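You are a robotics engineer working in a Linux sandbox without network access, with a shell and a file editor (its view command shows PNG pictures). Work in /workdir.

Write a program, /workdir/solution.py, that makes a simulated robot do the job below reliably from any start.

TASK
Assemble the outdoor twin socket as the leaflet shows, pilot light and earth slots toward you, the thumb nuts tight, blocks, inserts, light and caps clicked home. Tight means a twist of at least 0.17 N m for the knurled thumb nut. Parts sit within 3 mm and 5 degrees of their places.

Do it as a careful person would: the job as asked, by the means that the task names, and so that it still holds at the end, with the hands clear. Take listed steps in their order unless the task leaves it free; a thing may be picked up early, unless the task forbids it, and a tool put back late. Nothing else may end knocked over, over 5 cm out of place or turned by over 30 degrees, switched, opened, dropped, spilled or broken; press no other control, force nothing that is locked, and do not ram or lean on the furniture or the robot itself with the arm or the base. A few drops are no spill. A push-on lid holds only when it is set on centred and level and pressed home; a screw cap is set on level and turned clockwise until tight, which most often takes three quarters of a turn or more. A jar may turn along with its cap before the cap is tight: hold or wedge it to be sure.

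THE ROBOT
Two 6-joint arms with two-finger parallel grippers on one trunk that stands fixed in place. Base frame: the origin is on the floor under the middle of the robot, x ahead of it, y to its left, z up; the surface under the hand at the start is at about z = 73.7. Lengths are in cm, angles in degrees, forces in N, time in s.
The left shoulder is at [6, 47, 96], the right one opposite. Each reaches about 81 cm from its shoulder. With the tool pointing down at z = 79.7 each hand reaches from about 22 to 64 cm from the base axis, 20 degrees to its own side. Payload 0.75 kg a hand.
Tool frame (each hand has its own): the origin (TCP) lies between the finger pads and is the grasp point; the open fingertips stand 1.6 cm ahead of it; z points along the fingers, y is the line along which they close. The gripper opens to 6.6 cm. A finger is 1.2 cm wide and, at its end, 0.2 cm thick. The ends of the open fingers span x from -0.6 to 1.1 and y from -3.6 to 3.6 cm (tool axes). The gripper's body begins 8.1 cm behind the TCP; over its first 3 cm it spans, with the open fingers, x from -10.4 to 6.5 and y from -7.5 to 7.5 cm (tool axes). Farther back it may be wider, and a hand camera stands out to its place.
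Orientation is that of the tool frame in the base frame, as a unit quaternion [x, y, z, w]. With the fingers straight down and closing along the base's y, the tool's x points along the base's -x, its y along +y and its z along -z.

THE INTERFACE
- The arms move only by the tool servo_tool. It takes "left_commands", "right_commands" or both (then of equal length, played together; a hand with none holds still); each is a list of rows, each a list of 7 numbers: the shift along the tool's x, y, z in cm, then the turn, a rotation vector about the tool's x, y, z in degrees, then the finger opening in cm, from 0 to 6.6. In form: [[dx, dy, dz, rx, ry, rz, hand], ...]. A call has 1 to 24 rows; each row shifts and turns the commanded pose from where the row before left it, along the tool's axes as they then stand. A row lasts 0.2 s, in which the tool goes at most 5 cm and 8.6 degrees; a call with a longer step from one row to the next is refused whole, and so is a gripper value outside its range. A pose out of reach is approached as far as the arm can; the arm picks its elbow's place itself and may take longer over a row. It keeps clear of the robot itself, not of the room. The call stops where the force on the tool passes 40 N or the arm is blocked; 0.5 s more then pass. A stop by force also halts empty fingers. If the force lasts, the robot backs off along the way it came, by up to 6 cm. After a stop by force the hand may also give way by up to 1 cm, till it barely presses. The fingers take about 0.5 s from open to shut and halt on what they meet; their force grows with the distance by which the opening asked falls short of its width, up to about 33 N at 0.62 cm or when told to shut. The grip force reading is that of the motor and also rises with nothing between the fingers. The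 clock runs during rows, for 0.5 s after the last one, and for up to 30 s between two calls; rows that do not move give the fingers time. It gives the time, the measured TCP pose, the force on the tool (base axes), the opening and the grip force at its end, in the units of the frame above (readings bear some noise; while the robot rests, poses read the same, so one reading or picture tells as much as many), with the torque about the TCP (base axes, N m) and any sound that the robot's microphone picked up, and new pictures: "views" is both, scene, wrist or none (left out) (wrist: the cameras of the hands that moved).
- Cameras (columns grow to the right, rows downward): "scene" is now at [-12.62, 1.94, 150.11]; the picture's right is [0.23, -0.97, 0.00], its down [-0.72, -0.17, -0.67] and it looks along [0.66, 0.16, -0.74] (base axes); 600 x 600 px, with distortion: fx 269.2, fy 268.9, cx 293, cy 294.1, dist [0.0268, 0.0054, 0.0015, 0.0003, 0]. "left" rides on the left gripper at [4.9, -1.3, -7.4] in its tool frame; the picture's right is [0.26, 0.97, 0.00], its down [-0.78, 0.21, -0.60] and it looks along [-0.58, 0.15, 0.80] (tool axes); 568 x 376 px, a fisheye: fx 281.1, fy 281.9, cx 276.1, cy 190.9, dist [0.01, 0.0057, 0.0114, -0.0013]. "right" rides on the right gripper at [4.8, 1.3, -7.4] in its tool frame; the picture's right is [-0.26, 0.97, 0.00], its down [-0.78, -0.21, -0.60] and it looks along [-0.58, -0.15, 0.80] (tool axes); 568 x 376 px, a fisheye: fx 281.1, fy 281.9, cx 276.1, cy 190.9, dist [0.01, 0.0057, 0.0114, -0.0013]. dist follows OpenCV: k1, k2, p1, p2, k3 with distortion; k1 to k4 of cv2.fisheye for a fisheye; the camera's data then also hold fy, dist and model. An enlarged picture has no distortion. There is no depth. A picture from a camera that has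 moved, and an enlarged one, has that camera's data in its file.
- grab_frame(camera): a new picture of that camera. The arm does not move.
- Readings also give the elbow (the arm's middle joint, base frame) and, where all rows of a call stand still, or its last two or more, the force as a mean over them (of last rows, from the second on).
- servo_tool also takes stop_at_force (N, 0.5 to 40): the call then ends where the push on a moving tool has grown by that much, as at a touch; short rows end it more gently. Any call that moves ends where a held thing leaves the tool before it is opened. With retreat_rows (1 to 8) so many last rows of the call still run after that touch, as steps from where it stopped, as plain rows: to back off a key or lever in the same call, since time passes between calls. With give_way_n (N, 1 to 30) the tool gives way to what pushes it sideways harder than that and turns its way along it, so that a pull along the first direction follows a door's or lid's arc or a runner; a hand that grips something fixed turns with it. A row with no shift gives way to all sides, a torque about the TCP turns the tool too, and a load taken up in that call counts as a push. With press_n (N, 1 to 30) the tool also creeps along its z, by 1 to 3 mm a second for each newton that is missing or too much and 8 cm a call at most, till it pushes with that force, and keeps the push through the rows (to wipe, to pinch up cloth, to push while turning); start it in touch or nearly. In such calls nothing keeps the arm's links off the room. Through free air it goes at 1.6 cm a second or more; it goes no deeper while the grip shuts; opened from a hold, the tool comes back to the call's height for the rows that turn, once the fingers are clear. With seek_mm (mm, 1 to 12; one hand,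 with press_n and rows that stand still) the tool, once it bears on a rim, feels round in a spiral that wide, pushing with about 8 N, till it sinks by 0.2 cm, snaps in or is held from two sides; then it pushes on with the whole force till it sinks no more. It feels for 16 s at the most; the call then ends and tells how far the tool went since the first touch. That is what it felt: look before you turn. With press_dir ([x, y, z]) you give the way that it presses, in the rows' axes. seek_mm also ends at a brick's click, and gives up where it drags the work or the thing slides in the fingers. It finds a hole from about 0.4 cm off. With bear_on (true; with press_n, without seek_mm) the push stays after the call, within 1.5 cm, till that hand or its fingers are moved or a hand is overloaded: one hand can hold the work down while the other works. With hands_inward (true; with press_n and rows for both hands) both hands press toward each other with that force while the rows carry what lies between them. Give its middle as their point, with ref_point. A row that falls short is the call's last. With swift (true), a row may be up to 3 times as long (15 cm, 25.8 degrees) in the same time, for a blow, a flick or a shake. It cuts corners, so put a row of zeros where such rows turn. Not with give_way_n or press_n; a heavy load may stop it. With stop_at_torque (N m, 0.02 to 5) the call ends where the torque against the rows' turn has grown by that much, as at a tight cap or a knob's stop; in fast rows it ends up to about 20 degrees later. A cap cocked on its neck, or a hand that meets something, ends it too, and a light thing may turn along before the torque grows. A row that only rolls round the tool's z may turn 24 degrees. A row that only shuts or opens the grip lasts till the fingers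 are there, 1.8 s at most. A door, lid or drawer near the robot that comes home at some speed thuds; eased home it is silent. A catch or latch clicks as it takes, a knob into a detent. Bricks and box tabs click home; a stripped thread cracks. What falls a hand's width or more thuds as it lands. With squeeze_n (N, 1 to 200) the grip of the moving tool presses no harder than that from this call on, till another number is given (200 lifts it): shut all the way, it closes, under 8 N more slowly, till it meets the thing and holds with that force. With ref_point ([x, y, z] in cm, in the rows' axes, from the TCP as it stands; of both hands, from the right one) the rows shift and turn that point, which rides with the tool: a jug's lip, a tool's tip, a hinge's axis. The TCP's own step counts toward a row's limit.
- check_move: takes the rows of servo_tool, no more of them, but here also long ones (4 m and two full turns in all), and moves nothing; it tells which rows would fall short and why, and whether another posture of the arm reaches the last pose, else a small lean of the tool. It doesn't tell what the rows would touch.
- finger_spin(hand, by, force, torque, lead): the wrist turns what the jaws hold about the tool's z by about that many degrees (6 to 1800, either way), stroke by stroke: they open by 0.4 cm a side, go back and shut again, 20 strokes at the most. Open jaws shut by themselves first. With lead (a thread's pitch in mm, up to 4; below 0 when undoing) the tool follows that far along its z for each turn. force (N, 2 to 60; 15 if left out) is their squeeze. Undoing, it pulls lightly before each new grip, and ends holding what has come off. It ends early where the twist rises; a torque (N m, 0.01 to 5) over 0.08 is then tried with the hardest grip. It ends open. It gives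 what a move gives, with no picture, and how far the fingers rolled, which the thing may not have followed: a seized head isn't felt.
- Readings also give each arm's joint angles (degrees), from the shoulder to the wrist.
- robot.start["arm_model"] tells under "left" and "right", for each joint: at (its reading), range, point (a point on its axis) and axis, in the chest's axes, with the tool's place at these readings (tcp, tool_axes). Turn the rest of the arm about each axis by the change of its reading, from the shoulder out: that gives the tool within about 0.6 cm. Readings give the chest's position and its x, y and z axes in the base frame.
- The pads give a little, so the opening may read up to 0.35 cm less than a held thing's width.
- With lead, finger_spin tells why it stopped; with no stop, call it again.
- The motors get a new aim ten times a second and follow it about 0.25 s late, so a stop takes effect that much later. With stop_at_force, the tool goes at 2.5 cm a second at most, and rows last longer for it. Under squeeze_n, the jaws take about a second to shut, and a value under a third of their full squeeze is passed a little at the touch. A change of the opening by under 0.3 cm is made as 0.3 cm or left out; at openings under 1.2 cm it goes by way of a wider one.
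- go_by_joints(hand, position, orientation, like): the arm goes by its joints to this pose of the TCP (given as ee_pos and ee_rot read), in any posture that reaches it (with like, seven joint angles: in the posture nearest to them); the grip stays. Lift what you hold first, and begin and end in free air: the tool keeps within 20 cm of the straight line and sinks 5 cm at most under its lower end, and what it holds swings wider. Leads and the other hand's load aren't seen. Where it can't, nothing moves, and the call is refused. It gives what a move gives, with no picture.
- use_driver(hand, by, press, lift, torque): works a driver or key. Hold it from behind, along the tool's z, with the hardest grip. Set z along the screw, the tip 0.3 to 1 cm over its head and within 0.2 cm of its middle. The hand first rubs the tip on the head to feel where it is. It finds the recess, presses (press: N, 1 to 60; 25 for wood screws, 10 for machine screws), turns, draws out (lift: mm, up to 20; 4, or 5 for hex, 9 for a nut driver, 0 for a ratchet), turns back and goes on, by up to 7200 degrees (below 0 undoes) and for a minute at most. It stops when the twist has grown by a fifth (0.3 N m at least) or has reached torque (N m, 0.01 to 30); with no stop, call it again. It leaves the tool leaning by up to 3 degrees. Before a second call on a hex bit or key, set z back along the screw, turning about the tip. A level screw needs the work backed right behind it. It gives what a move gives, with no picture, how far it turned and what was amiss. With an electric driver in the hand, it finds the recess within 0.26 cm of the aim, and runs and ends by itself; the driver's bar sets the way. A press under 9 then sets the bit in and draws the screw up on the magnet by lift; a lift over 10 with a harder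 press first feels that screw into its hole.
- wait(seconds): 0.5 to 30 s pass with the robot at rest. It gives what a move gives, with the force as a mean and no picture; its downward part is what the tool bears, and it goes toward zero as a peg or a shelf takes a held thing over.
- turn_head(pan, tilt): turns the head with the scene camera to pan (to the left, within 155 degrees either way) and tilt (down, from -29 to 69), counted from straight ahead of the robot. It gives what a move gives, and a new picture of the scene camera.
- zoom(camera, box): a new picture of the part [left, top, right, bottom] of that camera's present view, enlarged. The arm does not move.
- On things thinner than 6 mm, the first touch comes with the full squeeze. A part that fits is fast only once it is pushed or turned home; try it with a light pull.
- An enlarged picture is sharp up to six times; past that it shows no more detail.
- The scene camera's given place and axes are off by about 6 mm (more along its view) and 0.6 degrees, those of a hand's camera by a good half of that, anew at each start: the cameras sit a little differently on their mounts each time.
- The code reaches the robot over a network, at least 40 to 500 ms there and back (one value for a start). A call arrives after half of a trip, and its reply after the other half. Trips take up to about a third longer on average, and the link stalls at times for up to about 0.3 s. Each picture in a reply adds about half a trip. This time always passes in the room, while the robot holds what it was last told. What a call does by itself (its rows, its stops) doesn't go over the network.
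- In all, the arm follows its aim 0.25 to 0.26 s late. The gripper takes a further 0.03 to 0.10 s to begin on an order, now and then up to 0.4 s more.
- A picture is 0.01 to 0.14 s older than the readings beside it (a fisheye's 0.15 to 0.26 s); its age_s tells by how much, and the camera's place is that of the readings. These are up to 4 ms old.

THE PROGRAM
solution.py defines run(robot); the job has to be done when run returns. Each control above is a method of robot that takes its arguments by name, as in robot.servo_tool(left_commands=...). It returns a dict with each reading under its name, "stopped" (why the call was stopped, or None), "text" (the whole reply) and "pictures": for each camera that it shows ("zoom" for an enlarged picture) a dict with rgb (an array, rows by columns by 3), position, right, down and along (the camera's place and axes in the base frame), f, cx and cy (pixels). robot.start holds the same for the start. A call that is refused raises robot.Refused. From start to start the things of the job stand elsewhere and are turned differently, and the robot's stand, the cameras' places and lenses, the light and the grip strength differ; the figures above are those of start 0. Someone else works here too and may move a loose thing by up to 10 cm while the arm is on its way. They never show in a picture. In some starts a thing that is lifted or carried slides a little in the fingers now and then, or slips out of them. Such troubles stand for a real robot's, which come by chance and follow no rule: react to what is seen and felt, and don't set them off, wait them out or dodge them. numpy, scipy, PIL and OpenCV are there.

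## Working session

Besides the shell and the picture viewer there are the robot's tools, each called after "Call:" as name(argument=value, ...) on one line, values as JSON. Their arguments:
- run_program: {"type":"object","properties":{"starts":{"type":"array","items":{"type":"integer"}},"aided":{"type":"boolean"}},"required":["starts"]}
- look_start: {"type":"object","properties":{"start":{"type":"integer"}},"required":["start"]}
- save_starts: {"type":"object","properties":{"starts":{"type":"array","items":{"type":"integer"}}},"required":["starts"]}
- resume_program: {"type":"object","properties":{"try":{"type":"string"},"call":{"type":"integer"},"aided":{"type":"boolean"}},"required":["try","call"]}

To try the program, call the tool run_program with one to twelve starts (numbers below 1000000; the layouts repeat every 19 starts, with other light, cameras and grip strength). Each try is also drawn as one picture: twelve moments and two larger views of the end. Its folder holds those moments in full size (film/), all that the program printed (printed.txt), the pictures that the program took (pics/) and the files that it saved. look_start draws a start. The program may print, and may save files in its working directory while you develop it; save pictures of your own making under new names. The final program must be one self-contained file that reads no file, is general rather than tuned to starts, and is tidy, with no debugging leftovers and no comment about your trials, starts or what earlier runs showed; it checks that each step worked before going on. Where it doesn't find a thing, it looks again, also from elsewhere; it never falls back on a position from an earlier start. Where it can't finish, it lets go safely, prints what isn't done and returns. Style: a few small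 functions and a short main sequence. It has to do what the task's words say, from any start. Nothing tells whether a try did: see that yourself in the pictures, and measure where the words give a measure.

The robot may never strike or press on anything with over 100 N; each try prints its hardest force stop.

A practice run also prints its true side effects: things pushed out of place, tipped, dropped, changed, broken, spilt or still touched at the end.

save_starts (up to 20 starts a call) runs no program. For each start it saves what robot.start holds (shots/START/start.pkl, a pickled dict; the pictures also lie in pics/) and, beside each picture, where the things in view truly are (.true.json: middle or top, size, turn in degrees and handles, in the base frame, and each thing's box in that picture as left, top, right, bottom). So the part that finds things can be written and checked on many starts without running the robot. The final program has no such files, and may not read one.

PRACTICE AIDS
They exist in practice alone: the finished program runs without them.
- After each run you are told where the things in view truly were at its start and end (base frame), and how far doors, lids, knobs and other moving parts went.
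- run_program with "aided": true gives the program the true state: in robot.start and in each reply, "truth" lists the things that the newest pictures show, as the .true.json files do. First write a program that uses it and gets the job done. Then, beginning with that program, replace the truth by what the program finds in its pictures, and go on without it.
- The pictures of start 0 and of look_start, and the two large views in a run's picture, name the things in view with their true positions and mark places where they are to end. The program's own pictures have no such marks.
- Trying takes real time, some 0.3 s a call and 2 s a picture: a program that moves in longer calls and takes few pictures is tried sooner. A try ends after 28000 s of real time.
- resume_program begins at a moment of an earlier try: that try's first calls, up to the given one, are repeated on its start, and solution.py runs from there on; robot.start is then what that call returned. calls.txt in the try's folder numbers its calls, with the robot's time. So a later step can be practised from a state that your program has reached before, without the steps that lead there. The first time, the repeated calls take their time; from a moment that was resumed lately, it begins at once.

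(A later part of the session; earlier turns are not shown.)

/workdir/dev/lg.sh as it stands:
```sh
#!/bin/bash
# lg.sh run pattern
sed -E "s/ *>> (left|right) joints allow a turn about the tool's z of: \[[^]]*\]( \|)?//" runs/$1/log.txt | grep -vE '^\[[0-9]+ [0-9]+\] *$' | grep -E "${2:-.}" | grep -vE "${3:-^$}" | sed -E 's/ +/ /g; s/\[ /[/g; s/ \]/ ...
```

Call:
run_program(starts=[1,3,6,12], aided=true)

```text
start 1: the program ran to its end; ended at 678 s after 431 calls; force stops 2, the hardest at 44 N; side effects: od housing tipped; picture: runs/016_start1/film.png
truly, at the start (base frame, cm): orange gasket middle [34.5, 28.6, 76.3], turned -85.0 degrees; blue socket panel middle [49.4, 29.9, 77.0], turned -85.0 degrees; grey cable grommet middle [47.9, -32.5, 75.4], turned 129.0 degrees; grey cable grommet middle [41.6, -7.0, 76.4], turned -140.0 degrees; red terminal block middle [34.3, -11.9, 75.6], turned 35.0 degrees; blue terminal block middle [30.9, -25.5, 75.6], turned -74.0 degrees; green terminal block middle [30.8, -16.9, 75.6], turned -134.0 degrees; knurled thumb nut middle [31.8, 11.7, 75.5], turned -11.0 degrees; knurled thumb nut middle [52.1, -20.6, 75.5], turned 87.0 degrees; knurled thumb nut middle [49.1, -25.6, 75.5], turned -21.0 degrees; knurled thumb nut middle [42.3, -27.9, 75.5], turned 132.0 degrees; cream socket insert middle [57.4, -2.1, 76.5], turned -152.0 degrees; grey weather cap middle [62.6, -28.7, 75.8], turned -13.0 degrees; cream socket insert middle [61.2, -16.8, 76.5], turned -108.0 degrees; grey weather cap middle [33.1, 2.8, 76.1], turned -37.0 degrees; red pilot light middle [42.4, -20.6, 75.6], turned -157.0 degrees
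truly, at the end (base frame, cm): orange gasket middle [39.4, 8.4, 81.7], turned -83.0 degrees; blue socket panel middle [49.3, 29.9, 77.0], turned -85.0 degrees; grey cable grommet middle [40.0, 17.0, 81.5], turned 97.0 degrees; grey cable grommet middle [42.2, 0.4, 80.9], turned 97.0 degrees; red terminal block middle [34.2, -11.9, 75.6], turned 35.0 degrees; blue terminal block middle [30.8, -25.5, 75.6], turned -74.0 degrees; green terminal block middle [44.2, 4.7, 80.3], turned 97.0 degrees; knurled thumb nut middle [30.7, 11.2, 75.5], turned -25.0 degrees; knurled thumb nut middle [52.0, -20.6, 75.5], turned 87.0 degrees; knurled thumb nut middle [49.0, -25.6, 75.5], turned -21.0 degrees; knurled thumb nut middle [42.2, -28.0, 75.5], turned 132.0 degrees; cream socket insert middle [41.9, 4.1, 78.0], turned -95.0 degrees; grey weather cap middle [62.6, -28.8, 75.7], turned -13.0 degrees; cream socket insert middle [61.1, -16.8, 76.5], turned -108.0 degrees; grey weather cap middle [50.7, 0.2, 76.9], turned -92.0 degrees; red pilot light middle [37.5, 1.8, 75.6], turned -100.0 degrees

start 3: the program ran to its end; ended at 966 s after 474 calls; force stops 0; side effects: none; picture: runs/016_start3/film.png
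truly, at the start (base frame, cm): orange gasket middle [41.8, 28.9, 77.3], turned -97.0 degrees; blue socket panel middle [56.7, 27.1, 78.0], turned -97.0 degrees; grey cable grommet middle [36.3, -7.8, 77.4], turned 116.0 degrees; grey cable grommet middle [59.4, 3.8, 77.4], turned -125.0 degrees; red terminal block middle [30.0, -23.5, 76.6], turned 37.0 degrees; blue terminal block middle [29.1, -14.6, 76.6], turned -65.0 degrees; green terminal block middle [33.4, -11.3, 77.0], turned -97.0 degrees; knurled thumb nut middle [51.5, -11.1, 76.5], turned -124.0 degrees; knurled thumb nut middle [35.7, -1.8, 76.5], turned 135.0 degrees; knurled thumb nut middle [45.7, -21.9, 76.5], turned -97.0 degrees; knurled thumb nut middle [40.1, -27.5, 76.5], turned 152.0 degrees; cream socket insert middle [44.2, -34.6, 76.7], turned -23.0 degrees; grey weather cap middle [58.7, -6.2, 77.1], turned -111.0 degrees; cream socket insert middle [56.8, -26.9, 77.5], turned 41.0 degrees; grey weather cap middle [37.5, 6.6, 77.1], turned 22.0 degrees; red pilot light middle [36.9, -19.8, 76.6], turned -116.0 degrees
truly, at the end (base frame, cm): orange gasket middle [50.5, 5.9, 81.9], turned -97.0 degrees; blue socket panel middle [50.5, 6.0, 83.1], turned -97.0 degrees; grey cable grommet middle [49.5, -2.4, 80.1], turned -97.0 degrees; grey cable grommet middle [61.0, 5.8, 77.4], turned -124.0 degrees; red terminal block middle [31.6, -21.6, 76.6], turned 37.0 degrees; blue terminal block middle [30.7, -12.7, 76.6], turned -65.0 degrees; green terminal block middle [50.0, 1.5, 77.4], turned -98.0 degrees; knurled thumb nut middle [53.1, -9.2, 76.5], turned -124.0 degrees; knurled thumb nut middle [45.5, -1.1, 84.0], turned -101.0 degrees; knurled thumb nut middle [47.3, -20.0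, 76.5], turned -97.0 degrees; knurled thumb nut middle [41.7, -25.6, 76.5], turned 153.0 degrees; cream socket insert middle [44.2, -34.6, 76.7], turned -23.0 degrees; grey weather cap middle [60.3, -4.2, 77.1], turned -111.0 degrees; cream socket insert middle [34.8, -2.5, 77.5], turned -97.0 degrees; grey weather cap middle [48.9, 1.0, 85.0], turned -86.0 degrees; red pilot light middle [34.8, 13.6, 77.1], turned -158.0 degrees

start 6: the program ran to its end; ended at 575 s after 326 calls; force stops 0; side effects: none; picture: runs/016_start6/film.png
truly, at the start (base frame, cm): orange gasket middle [34.1, 27.8, 75.6], turned -91.0 degrees; blue socket panel middle [49.1, 27.5, 76.4], turned -91.0 degrees; grey cable grommet middle [37.6, -17.7, 75.7], turned 99.0 degrees; grey cable grommet middle [55.2, 2.0, 75.7], turned -87.0 degrees; red terminal block middle [29.9, -21.4, 75.0], turned 163.0 degrees; blue terminal block middle [26.1, -28.9, 75.0], turned 27.0 degrees; green terminal block middle [27.0, -13.4, 75.0], turned -125.0 degrees; knurled thumb nut middle [55.9, -21.5, 74.8], turned 80.0 degrees; knurled thumb nut middle [27.1, -6.0, 74.8], turned 77.0 degrees; knurled thumb nut middle [41.9, -19.9, 74.8], turned -101.0 degrees; knurled thumb nut middle [40.8, -27.6, 74.8], turned 56.0 degrees; cream socket insert middle [44.7, -36.1, 74.9], turned 8.0 degrees; grey weather cap middle [35.9, -11.5, 75.5], turned 82.0 degrees; cream socket insert middle [49.8, -18.4, 75.9], turned -116.0 degrees; grey weather cap middle [30.2, 0.8, 75.5], turned -150.0 degrees; red pilot light middle [39.1, -23.4, 75.0], turned -19.0 degrees
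truly, at the end (base frame, cm): orange gasket middle [43.5, 3.6, 80.2], turned -91.0 degrees; blue socket panel middle [43.5, 3.7, 81.5], turned -91.0 degrees; grey cable grommet middle [43.7, 12.0, 78.4], turned 89.0 degrees; grey cable grommet middle [43.4, -4.7, 78.4], turned -92.0 degrees; red terminal block middle [29.9, -21.4, 75.0], turned 163.0 degrees; blue terminal block middle [26.1, -28.9, 75.0], turned 27.0 degrees; green terminal block middle [27.0, -13.4, 75.0], turned -125.0 degrees; knurled thumb nut middle [55.9, -21.5, 74.8], turned 80.0 degrees; knurled thumb nut middle [30.7, -10.0, 74.8], turned 75.0 degrees; knurled thumb nut middle [41.9, -19.9, 74.8], turned -101.0 degrees; knurled thumb nut middle [40.8, -27.6, 74.8], turned 56.0 degrees; cream socket insert middle [44.7, -36.1, 74.9], turned 8.0 degrees; grey weather cap middle [35.9, -11.5, 75.5], turned 82.0 degrees; cream socket insert middle [43.5, 0.7, 81.8], turned -91.0 degrees; grey weather cap middle [43.5, 0.7, 82.6], turned -150.0 degrees; red pilot light middle [34.6, 2.0, 75.0], turned 53.0 degrees

start 12: the program ran to its end; ended at 551 s after 290 calls; force stops 0; side effects: none; picture: runs/016_start12/film.png
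truly, at the start (base frame, cm): orange gasket middle [36.4, 27.6, 76.9], turned -88.0 degrees; blue socket panel middle [51.4, 28.1, 77.6], turned -88.0 degrees; grey cable grommet middle [62.8, -5.9, 76.5], turned 111.0 degrees; grey cable grommet middle [52.7, -9.7, 76.9], turned -25.0 degrees; red terminal block middle [34.6, -30.3, 76.2], turned 101.0 degrees; blue terminal block middle [31.4, -13.3, 76.2], turned 101.0 degrees; green terminal block middle [34.6, -13.5, 76.6], turned -88.0 degrees; knurled thumb nut middle [59.3, 8.4, 76.1], turned -74.0 degrees; knurled thumb nut middle [43.6, -11.2, 76.1], turned 171.0 degrees; knurled thumb nut middle [46.3, -22.9, 76.1], turned 156.0 degrees; knurled thumb nut middle [44.4, -30.1, 76.1], turned 22.0 degrees; cream socket insert middle [58.1, 1.0, 77.1], turned 56.0 degrees; grey weather cap middle [57.6, -21.3, 76.7], turned 141.0 degrees; cream socket insert middle [64.2, -31.3, 76.1], turned 176.0 degrees; grey weather cap middle [34.4, 9.8, 76.7], turned -137.0 degrees; red pilot light middle [40.1, -22.4, 76.2], turned -112.0 degrees
truly, at the end (base frame, cm): orange gasket middle [47.4, 4.1, 81.5], turned -88.0 degrees; blue socket panel middle [47.4, 4.1, 82.7], turned -87.0 degrees; grey cable grommet middle [62.9, -5.9, 76.5], turned 110.0 degrees; grey cable grommet middle [47.7, -4.2, 79.6], turned -88.0 degrees; red terminal block middle [34.7, -30.2, 76.2], turned 101.0 degrees; blue terminal block middle [31.5, -13.2, 76.2], turned 101.0 degrees; green terminal block middle [47.6, -0.3, 77.0], turned -89.0 degrees; knurled thumb nut middle [59.4, 8.5, 76.1], turned -74.0 degrees; knurled thumb nut middle [46.3, -7.9, 76.5], turned 0.0 degrees; knurled thumb nut middle [46.4, -22.8, 76.1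], turned 156.0 degrees; knurled thumb nut middle [44.5, -30.0, 76.1], turned 22.0 degrees; cream socket insert middle [58.2, 1.0, 77.1], turned 56.0 degrees; grey weather cap middle [57.6, -21.3, 76.7], turned 141.0 degrees; cream socket insert middle [64.2, -31.3, 76.1], turned 176.0 degrees; grey weather cap middle [47.6, 1.1, 83.8], turned 53.0 degrees; red pilot light middle [40.7, -22.5, 76.2], turned -23.0 degrees
```

```bash
cd /workdir; for s in 1 3 6 12; do echo == $s; dev/lg.sh 016_start$s 'CHECK|IN |heard|after|SETB|Error|arc' | cut -c1-130; done
```

```text
== 1
[56 114] CHECKPOINT green block cpu 30
[102 186] IN green block peck
[106 192] >> heard: snap
[112 198] #039_after 0.93 [-0.17 0.06 -0.25 0.57 3.13 -1.38]
[112 198] CHECKPOINT grommet cpu 36
[136 243] IN grommet peck
[146 256] #050_after 0.90 [-0. -0.01 0.07 -0.01 0.01 -0.7]
[146 256] CHECKPOINT grommet cpu 40
[189 322] IN grommet peck
[199 335] #065_after 0.90 [-0.03 0.02 0.11 -0.19 0.15 -1.02]
[199 335] CHECKPOINT gasket cpu 46
[213 355] IN gasket peck
[221 364] #075_after 0.82 [-0.05 0.02 0.05 0.17 0.13 0.19]
[221 364] CHECKPOINT panel cpu 48
[223 368] SETBACK it is not where it was
[225 371] CHECKPOINT nut cpu 49
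[228 375] SETBACK gone
[230 379] CHECKPOINT insert cpu 50
[277 459] IN insert peck
[289 475] #092_after 0.15 [-0.14 0.12 0.21 -2.89 -1.88 2.68]
[289 475] CHECKPOINT light cpu 57
[341 554] IN light peck
[347 564] >> stops so far: 1, the hardest at 44 N | stopped in row 4 (left hand): the force on the tool passed its limit at 44 N (
[347 564] SETBACK stopped in row 4 (left hand): the force on the tool passed its limit at 44 N (the readings are from after the st
[349 566] CHECKPOINT cap cpu 63
[426 666] >> stops so far: 2, the hardest at 44 N | stopped in row 3 (left hand): the force on the tool passed its limit at 40 N (
[426 666] SETBACK stopped in row 3 (left hand): the force on the tool passed its limit at 40 N (the readings are from after the st
[428 668] CHECKPOINT end cpu 67
== 3
[55 121] CHECKPOINT green block cpu 31
[77 177] IN green block seek
[80 183] >> heard: snap
[86 190] #035_after 0.94 [-0.12 0. -0.2 -0.02 2.18 -1.28]
[86 190] CHECKPOINT grommet cpu 34
[107 236] IN grommet seek
[117 250] #046_after 0.91 [-0. 0.03 0.05 0.51 -0.04 -0.38]
[117 250] CHECKPOINT grommet cpu 38
[117 250] CHECKPOINT gasket cpu 38
[135 301] IN gasket seek
[143 312] #056_after 0.88 [-0.03 0.23 0.74 2.11 -0.02 0.28]
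[143 312] CHECKPOINT panel cpu 40
[161 345] IN panel seek
[170 356] #066_after 0.82 [0.02 -0.08 0.02 0.37 -0.39 -0.17]
[170 356] CHECKPOINT nut cpu 42
[200 437] IN nut seek
[200 437] arc 75.00 -115.00 tilt 11.70 [45.25 55.77 40.31 12.39 84.82 -81.8] [53.07 55.11 41.65 -10.81 84.22 118.27]
[222 496] #081_after 0.16 [0.33 -0.09 -0.32 1.08 2.15 0.21]
[222 496] CHECKPOINT insert cpu 47
[318 669] NOT IN insert peck
[327 682] CHECKPOINT light cpu 57
[427 859] NOT IN light peck
[436 872] CHECKPOINT cap cpu 65
[460 940] IN cap seek
[472 958] #136_after 0.58 [-0.07 0.03 0.88 -2.44 0.79 -0.]
[472 958] CHECKPOINT end cpu 68
== 6
[56 119] CHECKPOINT green block cpu 31
[72 138] SETBACK it is not in the fingers
[74 141] CHECKPOINT grommet cpu 33
[120 239] IN grommet peck
[130 252] #041_after 0.82 [0.04 0.01 0.04 -0.04 -0.21 -0.69]
[130 252] CHECKPOINT grommet cpu 39
[172 323] IN grommet peck
[182 337] #056_after 0.90 [0.01 0.01 0.11 -0.21 0.23 0.02]
[182 337] CHECKPOINT gasket cpu 45
[196 358] IN gasket peck
[204 369] #066_after 0.83 [-0.04 -0.04 -0. -0.03 -0.1 0.03]
[204 369] CHECKPOINT panel cpu 48
[219 390] IN panel peck
[228 401] #076_after 0.81 [-0.01 -0.01 0.13 0.02 -0.27 0.33]
[228 401] CHECKPOINT nut cpu 50
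[234 418] SETBACK gone
[236 422] CHECKPOINT insert cpu 50
[254 446] IN insert peck
[261 458] >> heard: snap
[266 463] #088_after 0.93 [0.01 -0. 0.04 0.17 0.04 -0.02]
[266 463] CHECKPOINT light cpu 54
[285 494] >> heard: thud
[292 515] SETBACK gone
[294 518] CHECKPOINT cap cpu 57
[314 554] IN cap peck
[317 560] >> heard: snap
[323 566] #104_after 0.85 [0. -0.01 0.1 0.09 -0.07 0.]
[323 566] CHECKPOINT end cpu 60
== 12
[55 112] CHECKPOINT green block cpu 32
[99 194] IN green block seek
[104 202] >> heard: snap
[110 209] #039_after 0.66 [0.02 -0.11 -0.12 0.45 0.21 -0.81]
[110 209] CHECKPOINT grommet cpu 38
[134 252] IN grommet seek
[144 264] #050_after 0.83 [0.02 0.02 0.01 -0.31 -0.28 -0.46]
[144 264] CHECKPOINT grommet cpu 42
[148 271] SETBACK gone
[150 275] CHECKPOINT gasket cpu 43
[166 322] IN gasket seek
[174 331] #061_after 0.71 [-0.08 0.08 0.46 2.18 -0.12 0.51]
[174 331] CHECKPOINT panel cpu 45
[189 368] IN panel seek
[198 378] #071_after 0.30 [-0.07 0.3 0.33 -0.81 -1.66 1.18]
[198 378] CHECKPOINT nut cpu 48
[234 454] IN nut seek
[234 454] arc 180.00 -55.00 tilt 1.10 [49.3 54.31 43.79 -0.2 82.01 -71.61] [49.76 54.18 44.03 -2.16 81.97 164.12]
[243 468] #085_after 0.26 [0.18 0.19 -0.84 -1.26 1.8 -0.06]
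[243 468] CHECKPOINT insert cpu 52
[247 473] SETBACK no way to take it to its place
[249 478] CHECKPOINT light cpu 53
[253 484] SETBACK no way to take it to its place
[255 488] CHECKPOINT cap cpu 54
[277 530] IN cap seek
[281 537] >> heard: snap
[287 543] #098_after 0.62 [0. 0.02 0.12 0.02 -0.27 0.]
[287 543] CHECKPOINT end cpu 57
```

```bash
cd /workdir && ls && wc -l src/*.py dev/*.py
```

```text
dev
pics
runs
shots
solution.py
src
start0
   159 src/a_geom.py
    31 src/b_kin.py
   168 src/c_view.py
   227 src/d_models.py
   118 src/e_find.py
   134 src/f_arm.py
   131 src/g_plan.py
   159 src/h_bench.py
   115 src/i_act.py
    20 dev/e1.py
    99 dev/e10.py
    32 dev/e2.py
    10 dev/e3.py
    33 dev/e4.py
    69 dev/e5.py
    18 dev/e6.py
    42 dev/e7.py
    29 dev/e8.py
    33 dev/e9.py
     4 dev/ed.py
     3 dev/env.py
    82 dev/fitparts.py
    59 dev/hooks.py
    77 dev/lib0.py
    17 dev/mont.py
    27 dev/t_survey.py
    89 dev/tools.py
  1985 total
```

```bash
cd /workdir && cat src/a_geom.py src/b_kin.py src/c_view.py
```

```text
import collections
import functools
import itertools
import os

os.environ.setdefault('OPENBLAS_NUM_THREADS', '1')

import cv2
import numpy as np
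from scipy.spatial import ConvexHull
from scipy.spatial.transform import Rotation

cv2.setNumThreads(1)
norm, inv = np.linalg.norm, np.linalg.inv
X, Y, Z = np.eye(3)
SIGNS = (1, -1)


# ---------------------------------------------------------------- poses (4 x 4, cm)

def shift(*p):
    pose = np.eye(4)
    pose[:3, 3] = np.ravel(p)
    return pose


def twist(v):
    """Pose(s) from a shift in cm and a rotation vector in degrees."""
    v = np.array(v, float)
    pose = np.zeros(v.shape[:-1] + (4, 4))
    pose[..., :3, :3] = Rotation.from_rotvec(v[..., 3:], degrees=True).as_matrix()
    pose[..., :3, 3], pose[..., 3, 3] = v[..., :3], 1
    return pose


def untwist(pose):
    return np.concatenate([pose[..., :3, 3], Rotation.from_matrix(pose[..., :3, :3]).as_rotvec(degrees=True)], -1)


def turn(axis, degrees):
    return twist(np.multiply.outer(degrees, np.r_[0, 0, 0, axis]))


def carry(pose, points):
    return np.asarray(points) @ np.swapaxes(pose[..., :3, :3], -1, -2) + pose[..., None, :3, 3]


def unit(v):
    return v / (norm(v, axis=-1, keepdims=True) + 1e-12)


def angle(a, b):
    return np.degrees(np.arccos(np.clip(np.sum(unit(a) * unit(b), -1), -1, 1)))


def adjoint(pose):
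    """Maps a small twist of the frame `pose` to the same motion of its parent frame."""
    rot = pose[:3, :3]
    return np.block([[rot, np.radians(np.cross(pose[:3, 3], rot.T).T)], [0 * rot, rot]])


def doubt(sigmas, pose=np.eye(4)):
    """Covariance of a twist that has these deviations in the frame `pose`."""
    root = adjoint(pose) * sigmas
    return root @ root.T


def ring(radius, z=0., centre=(0, 0), n=24):
    a = (np.arange(n) + .5) * 2 * np.pi / n
    return np.c_[centre[0] + radius * np.cos(a), centre[1] + radius * np.sin(a), np.full(n, z)]


def rect(half_x, half_y, z=0., centre=(0, 0)):
    return np.array([[centre[0] + a * half_x, centre[1] + b * half_y, z] for a, b in ((1, 1), (-1, 1), (-1, -1), (1, -1))])


# ---------------------------------------------------------------- shapes

class Shape:
    """Convex solids and the edges that a camera can see on them.

    An edge sample is a point, a tangent and a radius; with a radius it stands for a cylinder's outline."""

    def __init__(self, step):
        self.step, self.solids, self.corners = step, [], []
        self.edges = np.zeros((0, 7))

    def line(self, a, b, radius=0.):
        a, b = np.array(a, float), np.array(b, float)
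        n = int(norm(b - a) / self.step + .987)
        points = a + np.outer((np.arange(n) + .5) / n, b - a)
        self.edges = np.r_[self.edges, np.c_[points, np.tile([*unit(b - a), radius], (n, 1))]]

    def loop(self, points):
        for a, b in zip(points, np.roll(points, 1, 0)):
            self.line(a, b)

    def circle(self, radius, z, centre=(0, 0), pose=np.eye(4)):
        points = ring(radius, z, centre, max(8, int(6.283 * radius / self.step)))
        along = unit(np.cross(Z, points - [*centre, z])) @ pose[:3, :3].T
        self.edges = np.r_[self.edges, np.c_[carry(pose, points), along, np.zeros(len(points))]]

    def hull(self, *points):
        points = np.vstack(points)
        self.corners.append(points)
        self.solids.append(np.unique(ConvexHull(points).equations.round(5) + 0., axis=0))

    def brick(self, xs, ys, zs, edges=True):
        corners = np.array(list(itertools.product(xs, ys, zs)), float)
        self.hull(corners)
        for a, b in itertools.combinations(corners, 2):
            if edges and np.count_nonzero(a - b) == 1:
                self.line(a, b)

    def drum(self, radius, low, high, centre=(0, 0), rims=(0, 1)):
        self.hull(ring(radius, low, centre), ring(radius, high, centre))
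        for rim in rims:
            self.circle(radius, (low, high)[rim], centre)
        for sign in SIGNS:
            self.line([*centre, low], [*centre, high], sign * radius)

    def add(self, other, pose=np.eye(4)):
        for corners in other.corners:
            self.hull(carry(pose, corners))
        points, along, radius = np.split(other.edges, (3, 6), axis=1)
        self.edges = np.r_[self.edges, np.c_[carry(pose, points), along @ pose[:3, :3].T, radius]]
        return self

    def distance(self, points):
        """How far the points lie outside the shape at least; below zero inside it."""
        return np.min([(points @ planes[:, :3].T + planes[:, 3]).max(-1) for planes in self.solids], 0)

    def fuse(self):
        """Drops the edges where solids meet flush."""
        along = self.edges[:, None, 3:6]
        across = unit(np.cross(along, np.where(abs(along[..., 2:]) > .9, X, Z)))
        around = ring(.04, n=8)
        probes = self.edges[:, None, :3] + across * around[:, :1] + np.cross(along, across) * around[:, 1:2]
        self.edges = self.edges[((self.distance(probes) < 0).sum(1) % 4 > 0) | (self.edges[:, 6] != 0)]

    def outline(self, eye):
        """Edge points and tangents for an eye at this place."""
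        points, along, radius = self.edges[:, :3], self.edges[:, 3:6], self.edges[:, 6:]
        side = np.cross(along, eye - points)
        lean = np.clip(abs(radius) / (norm(side, axis=1, keepdims=True) + 1e-9), 0, 1)
        side = unit(side)
        return points + radius * np.sqrt(1 - lean ** 2) * side + abs(radius) * lean * np.cross(side, along), along

    def hides(self, eye, points, grow=-.012):
        """Which of the points this shape covers, seen from the eye."""
        hidden = np.zeros(len(points), bool)
        for planes in self.solids:
            here, there = (planes[:, :3] @ p.T + planes[:, 3:] - grow for p in (points, eye[None]))
            near = ~hidden & ~((here > 0) & (there > 0)).any(0)
            if near.any():
                rate = there - here[:, near] + 1e-12
                cut = -here[:, near] / rate
                hidden[near] = np.where(rate < 0, cut, 0).max(0).clip(0) < np.where(rate > 0, cut, 1).min(0).clip(None, 1)
        return hidden


# ---------------------------------------------------------------- the arms' geometry

SHOULDER = {'left': np.array([6., 47, 96]), 'right': np.array([6., -47, 96])}
UPPER_ARM, FOREARM, HAND, ELBOW_SET = 30.585, 30., 19.97, 11.227
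JOINT_AXES = (Z, Y, Y, X, Y, X)
LINKS = (np.eye(4), turn(Y, ELBOW_SET) @ shift(UPPER_ARM * Z) @ turn(Y, -90 - ELBOW_SET), shift(FOREARM * X),
         np.eye(4), np.eye(4), shift(HAND * X) @ turn(Y, 90))


def forward(side, joints):
    """Tool pose at these joint angles, and the tool's twist for a degree of each joint."""
    pose, screws = shift(SHOULDER[side]), []
    for value, axis, link in zip(joints, JOINT_AXES, LINKS):
        screws.append(adjoint(pose)[:, 3:] @ axis)
        pose = pose @ turn(axis, value) @ link
    return pose, adjoint(inv(pose)) @ np.array(screws).T


def joints_for(side, pose):
    """Joint angles (elbow up and never straight, wrist not flipped) for one tool pose or many."""
    wrist = pose[..., :3, 3] - HAND * pose[..., :3, 2] - SHOULDER[side]
    reach = norm(wrist, axis=-1)
    bend = np.arccos(np.clip((reach ** 2 - UPPER_ARM ** 2 - FOREARM ** 2) / (2 * UPPER_ARM * FOREARM), -1, .94))
    lean = np.arccos(wrist[..., 2] / reach) - np.arctan2(FOREARM * np.sin(bend), UPPER_ARM + FOREARM * np.cos(bend))
    waist, lean, bend = np.degrees([np.arctan2(wrist[..., 1], wrist[..., 0]), lean, bend])
    m = turn(Y, 90 - lean - bend) @ turn(Z, -waist) @ pose @ turn(Y, -90)
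    hand = np.degrees([np.arctan2(m[..., 1, 0], -m[..., 2, 0]), np.arccos(m[..., 0, 0].clip(-1, 1)),
                       np.arctan2(m[..., 0, 1], m[..., 0, 2])])
    return np.stack([waist, lean - ELBOW_SET, bend + ELBOW_SET, *hand], -1)


# ---------------------------------------------------------------- seeing

Fit = collections.namedtuple('Fit', 'pose info match score count')
NUDGE = 1e-3
NUDGES = twist(NUDGE * np.eye(6))
RNG = np.random.default_rng(0)


def direction_bins(normals):
    return np.round(np.arctan2(normals[..., 1], normals[..., 0]) * 8 / np.pi).astype(int) % 8


class View:
    """An enlarged (pinhole) picture with its camera's pose, and the fitting of shapes to it."""

    def __init__(self, picture, pose, covers=()):
        self.rgb, self.pose, self.covers = picture['rgb'], pose, list(covers)
        self.f, self.centre = picture['f'], np.array([picture['cx'], picture['cy']]) - .5
        self.size = np.array(self.rgb.shape[1::-1])
        self.tone = cv2.GaussianBlur(self.rgb.astype(np.float32), (0, 0), .9)
        self.maps, self.explained = {}, np.zeros(self.rgb.shape[:2], np.uint8)

    def pixels(self, points):
        """Where points that are given in the camera's frame show."""
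        return points[..., :2] / np.maximum(points[..., 2:], .1) * self.f + self.centre

    def project(self, points):
        return self.pixels(carry(inv(self.pose), points))

    def from_above(self, point, radius, scale):
        """What the camera would show round this point if it faced down, at so many pixels to the cm."""
        pose, half = shift(self.pose[:3, 3]) @ DOWN, int(radius * scale)
        x, y, z = scale * carry(inv(pose), [point])[0]
        lens = lambda f, cx, cy: np.array([[f, 0, cx], [0, f, cy], [0, 0, 1]])
        warp = lens(z, half - x, half - y) @ (inv(pose) @ self.pose)[:3, :3] @ inv(lens(self.f, *self.centre))
        rgb = cv2.GaussianBlur(self.rgb, (0, 0), .3 * self.f / norm([x, y, z]))
        rgb = cv2.warpPerspective(rgb, warp, (2 * half, 2 * half), borderMode=cv2.BORDER_REPLICATE)
        return View(dict(rgb=rgb, f=z, cx=half - x + .5, cy=half - y + .5), pose)

    def likeness(self, colour):
        """Which pixels have this colour."""
        if colour not in self.maps:
            hue, saturation, value = cv2.split(cv2.cvtColor(self.tone, cv2.COLOR_RGB2HSV))
            self.maps[colour] = ((abs((hue - colour[0] + 180) % 360 - 180) < colour[1] + 2 / (saturation + .001))
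                                 & (saturation >= colour[2]) & (saturation <= colour[3]) & (value > 25))
        return self.maps[colour]

    def explain(self, shape, pose):
        """Marks a thing as known: it covers what is behind it, and its edges are no sign of anything else."""
        points, along, _ = self.visible(shape, pose)
        strokes = np.stack([self.project(carry(pose, points + a * shape.step / 2 * along)) for a in SIGNS], 1)
        cv2.polylines(self.explained, list(strokes.round().astype(np.int32)), False, 1, 4)
        self.covers.append((shape, pose, -.1))

    def on_plane(self, pixels, height):
        pixels = np.atleast_2d(pixels)
        rays = np.c_[(pixels - self.centre) / self.f, np.ones(len(pixels))] @ self.pose[:3, :3].T
        return self.pose[:3, 3] + rays * (height - self.pose[2, 3]) / rays[:, 2:]

    def shows(self, points):
        """Which points are in the picture and not covered by something else."""
        pixels = self.project(points)
        shown = ((pixels > 4) & (pixels < self.size - 5)).all(1)
        shown[shown] = self.explained[tuple(pixels[shown, ::-1].round().astype(int).T)] == 0
        for shape, pose, grow in self.covers:
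            back = inv(pose)
            shown[shown] = ~shape.hides((back @ self.pose)[:3, 3], carry(back, points[shown]), grow)
        return shown

    def visible(self, shape, pose):
        eye = (inv(pose) @ self.pose)[:3, 3]
        points, along = shape.outline(eye)
        keep = norm(np.cross(along, unit(points - eye)), axis=1) > .25
        keep[keep] = ~shape.hides(eye, points[keep])
        keep[keep] = self.shows(carry(pose, points[keep]))
        return points[keep], along[keep], keep

    def trace(self, pose, points, along):
        """Pixels and normals of edge samples, and how far each moves along its normal with a twist of the shape."""
        seen = inv(self.pose) @ pose
        pixels = self.pixels(carry(seen, points))
        normals = unit(self.pixels(carry(seen, points + .01 * along)) - pixels) @ [[0, 1], [-1, 0]]
        moved = self.pixels(carry(seen @ NUDGES, points)) - pixels
        return pixels, normals, (moved * normals).sum(-1).T / NUDGE

    def edge_map(self, blur):
        """For eight directions, how much of an edge lies near each pixel."""
        if 0 not in self.maps:
            gx, gy = (cv2.Sobel(np.sqrt(self.tone + 12), cv2.CV_32F, *order, scale=2.25) for order in ((1, 0), (0, 1)))
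            cos, sin = (cv2.GaussianBlur(m.sum(2), (0, 0), 1) for m in (gx * gx - gy * gy, 2 * gx * gy))
            power = np.hypot(cos, sin) + 1e-6
            gain = 1 / (power + 3.) * (.6 + .4 * power / (power + 150.))
            self.maps[0] = [(gain * (2 * (cos * np.cos(a) + sin * np.sin(a)) - power)).clip(0).astype(np.float32)
                            for a in np.arange(8) * np.pi / 4]
        if blur not in self.maps:
            reach = np.ones((2 * int(blur / 2) + 1,) * 2, np.uint8)
            self.maps[blur] = np.array([cv2.convertScaleAbs(cv2.GaussianBlur(cv2.dilate(m, reach), (0, 0), blur / 2), alpha=255)
                                        for m in self.maps[0]])
        return self.maps[blur]

    def support(self, pixels, normals, blur):
        """Mean edge strength (0 to 1) under these samples."""
        spots = np.clip(pixels + .5, 0, self.size - 1).astype(int)
        return self.edge_map(blur)[direction_bins(normals), spots[..., 1], spots[..., 0]].mean(-1) / 255

    def search(self, shape, guess, cov, tries=1500):
        """Draws poses round the guess and narrows down on those whose edges lie on the picture's."""
        points, along, _ = self.visible(shape, guess)
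        if len(points) < 12:
            return []
        pick = np.linspace(0, len(points) - 1, min(len(points), 160)).astype(int)
        points = points[pick]
        _, normals, slope = self.trace(guess, points, along[pick])
        root = np.linalg.cholesky(cov)
        _, gain, axes = np.linalg.svd(slope @ root / np.sqrt(len(points)), full_matrices=False)
        root = root @ axes.T
        draws, width = np.zeros((1, 6)), 1.2
        for blur in (12, 12, 6, 6, 3, 3):
            fresh = draws[RNG.integers(len(draws), size=tries)] + width * RNG.normal(size=(tries, 6))
            draws = np.r_[draws, fresh]
            poses = guess @ twist(draws @ root.T)
            score = self.support(self.pixels(carry(inv(self.pose) @ poses, points)), normals, blur)
            best = np.argsort(.002 * (draws ** 2).sum(1) - score)[:tries // 60]
            draws, poses, width = draws[best], poses[best], np.minimum(.35 * blur / (gain + 1e-9), .6)
        return [poses[0], poses[np.argmax(norm((draws - draws[0]) * gain, axis=1))]]

    def offsets(self, pixels, normals, reach):
        """Distance from each sample to the likeliest edge along its normal, and that edge's contrast."""
        steps = np.arange(-2 * reach - 3, 2 * reach + 4) / 2
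        spots = pixels[:, None] + normals[:, None] * steps[:, None]
        aside = 1.5 * normals[:, None] @ [[0, 1], [-1, 0]]
        left, mid, right = (cv2.remap(self.tone, (spots + k * aside).astype(np.float32), None, cv2.INTER_CUBIC,
                                      borderMode=cv2.BORDER_REPLICATE) for k in (-1, 0, 1))
        profile = (left + mid + right) / 3
        rise = norm(profile[:, 2:] - profile[:, :-2], axis=2)
        before, peak, after = rise[:, :-2], rise[:, 1:-1], rise[:, 2:]
        contrast = (peak - norm(right - left, axis=2)[:, 2:-2] / 2).clip(0) * (peak >= before) * (peak >= after)
        contrast *= 9 / np.sqrt(profile[:, 2:-2].mean(2).clip(0) + 12)
        best = np.arange(len(pixels)), np.argmax(contrast / (contrast + 8) * np.exp(-(steps[2:-2] / reach) ** 2), 1)
        fine = .25 * (after[best] - before[best]) / np.maximum(2 * peak[best] - before[best] - after[best], 1e-6)
        return steps[2:-2][best[1]] + fine.clip(-.5, .5), contrast[best]

    def refine(self, shape, pose, guess, cov):
        """Least squares on the edges, held to the guess by its covariance."""
        prior = inv(cov)
        for k, reach in enumerate((6, 5, 4, 3, 3, 2, 2)):
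            if k in (0, 3):
                points, along, _ = self.visible(shape, pose)
            if len(points) < 12:
                return Fit(guess, 0 * prior, 0., 0., 0)
            pixels, normals, slope = self.trace(pose, points, along)
            miss, contrast = self.offsets(pixels, normals, reach)
            clear, step = contrast ** 2 / (contrast ** 2 + 2.), np.zeros(6)
            for scale in (reach, reach / 2, reach / 4):
                weight = clear ** 3 / (1 + ((miss - slope @ step) / scale) ** 2) ** 2
                info = slope.T @ (slope * weight[:, None]) / (.3 + .01 * weight.sum())
                pull = slope.T @ (weight * miss) / (.3 + .01 * weight.sum())
                step = np.linalg.solve(info + prior, pull + prior @ untwist(inv(pose) @ guess))
            pose = pose @ twist(step)
        match = np.mean(clear * np.exp(-((miss - slope @ step) / 1.5) ** 2))
        away = untwist(inv(pose) @ guess)
        return Fit(pose, info, match, match - .002 * away @ prior @ away, len(points))

    def locate(self, shape, guess, cov, tries=1500):
        starts = [guess] + self.search(shape, guess, cov, tries)
        return max((self.refine(shape, start, guess, cov) for start in starts), key=lambda fit: fit.score)
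```

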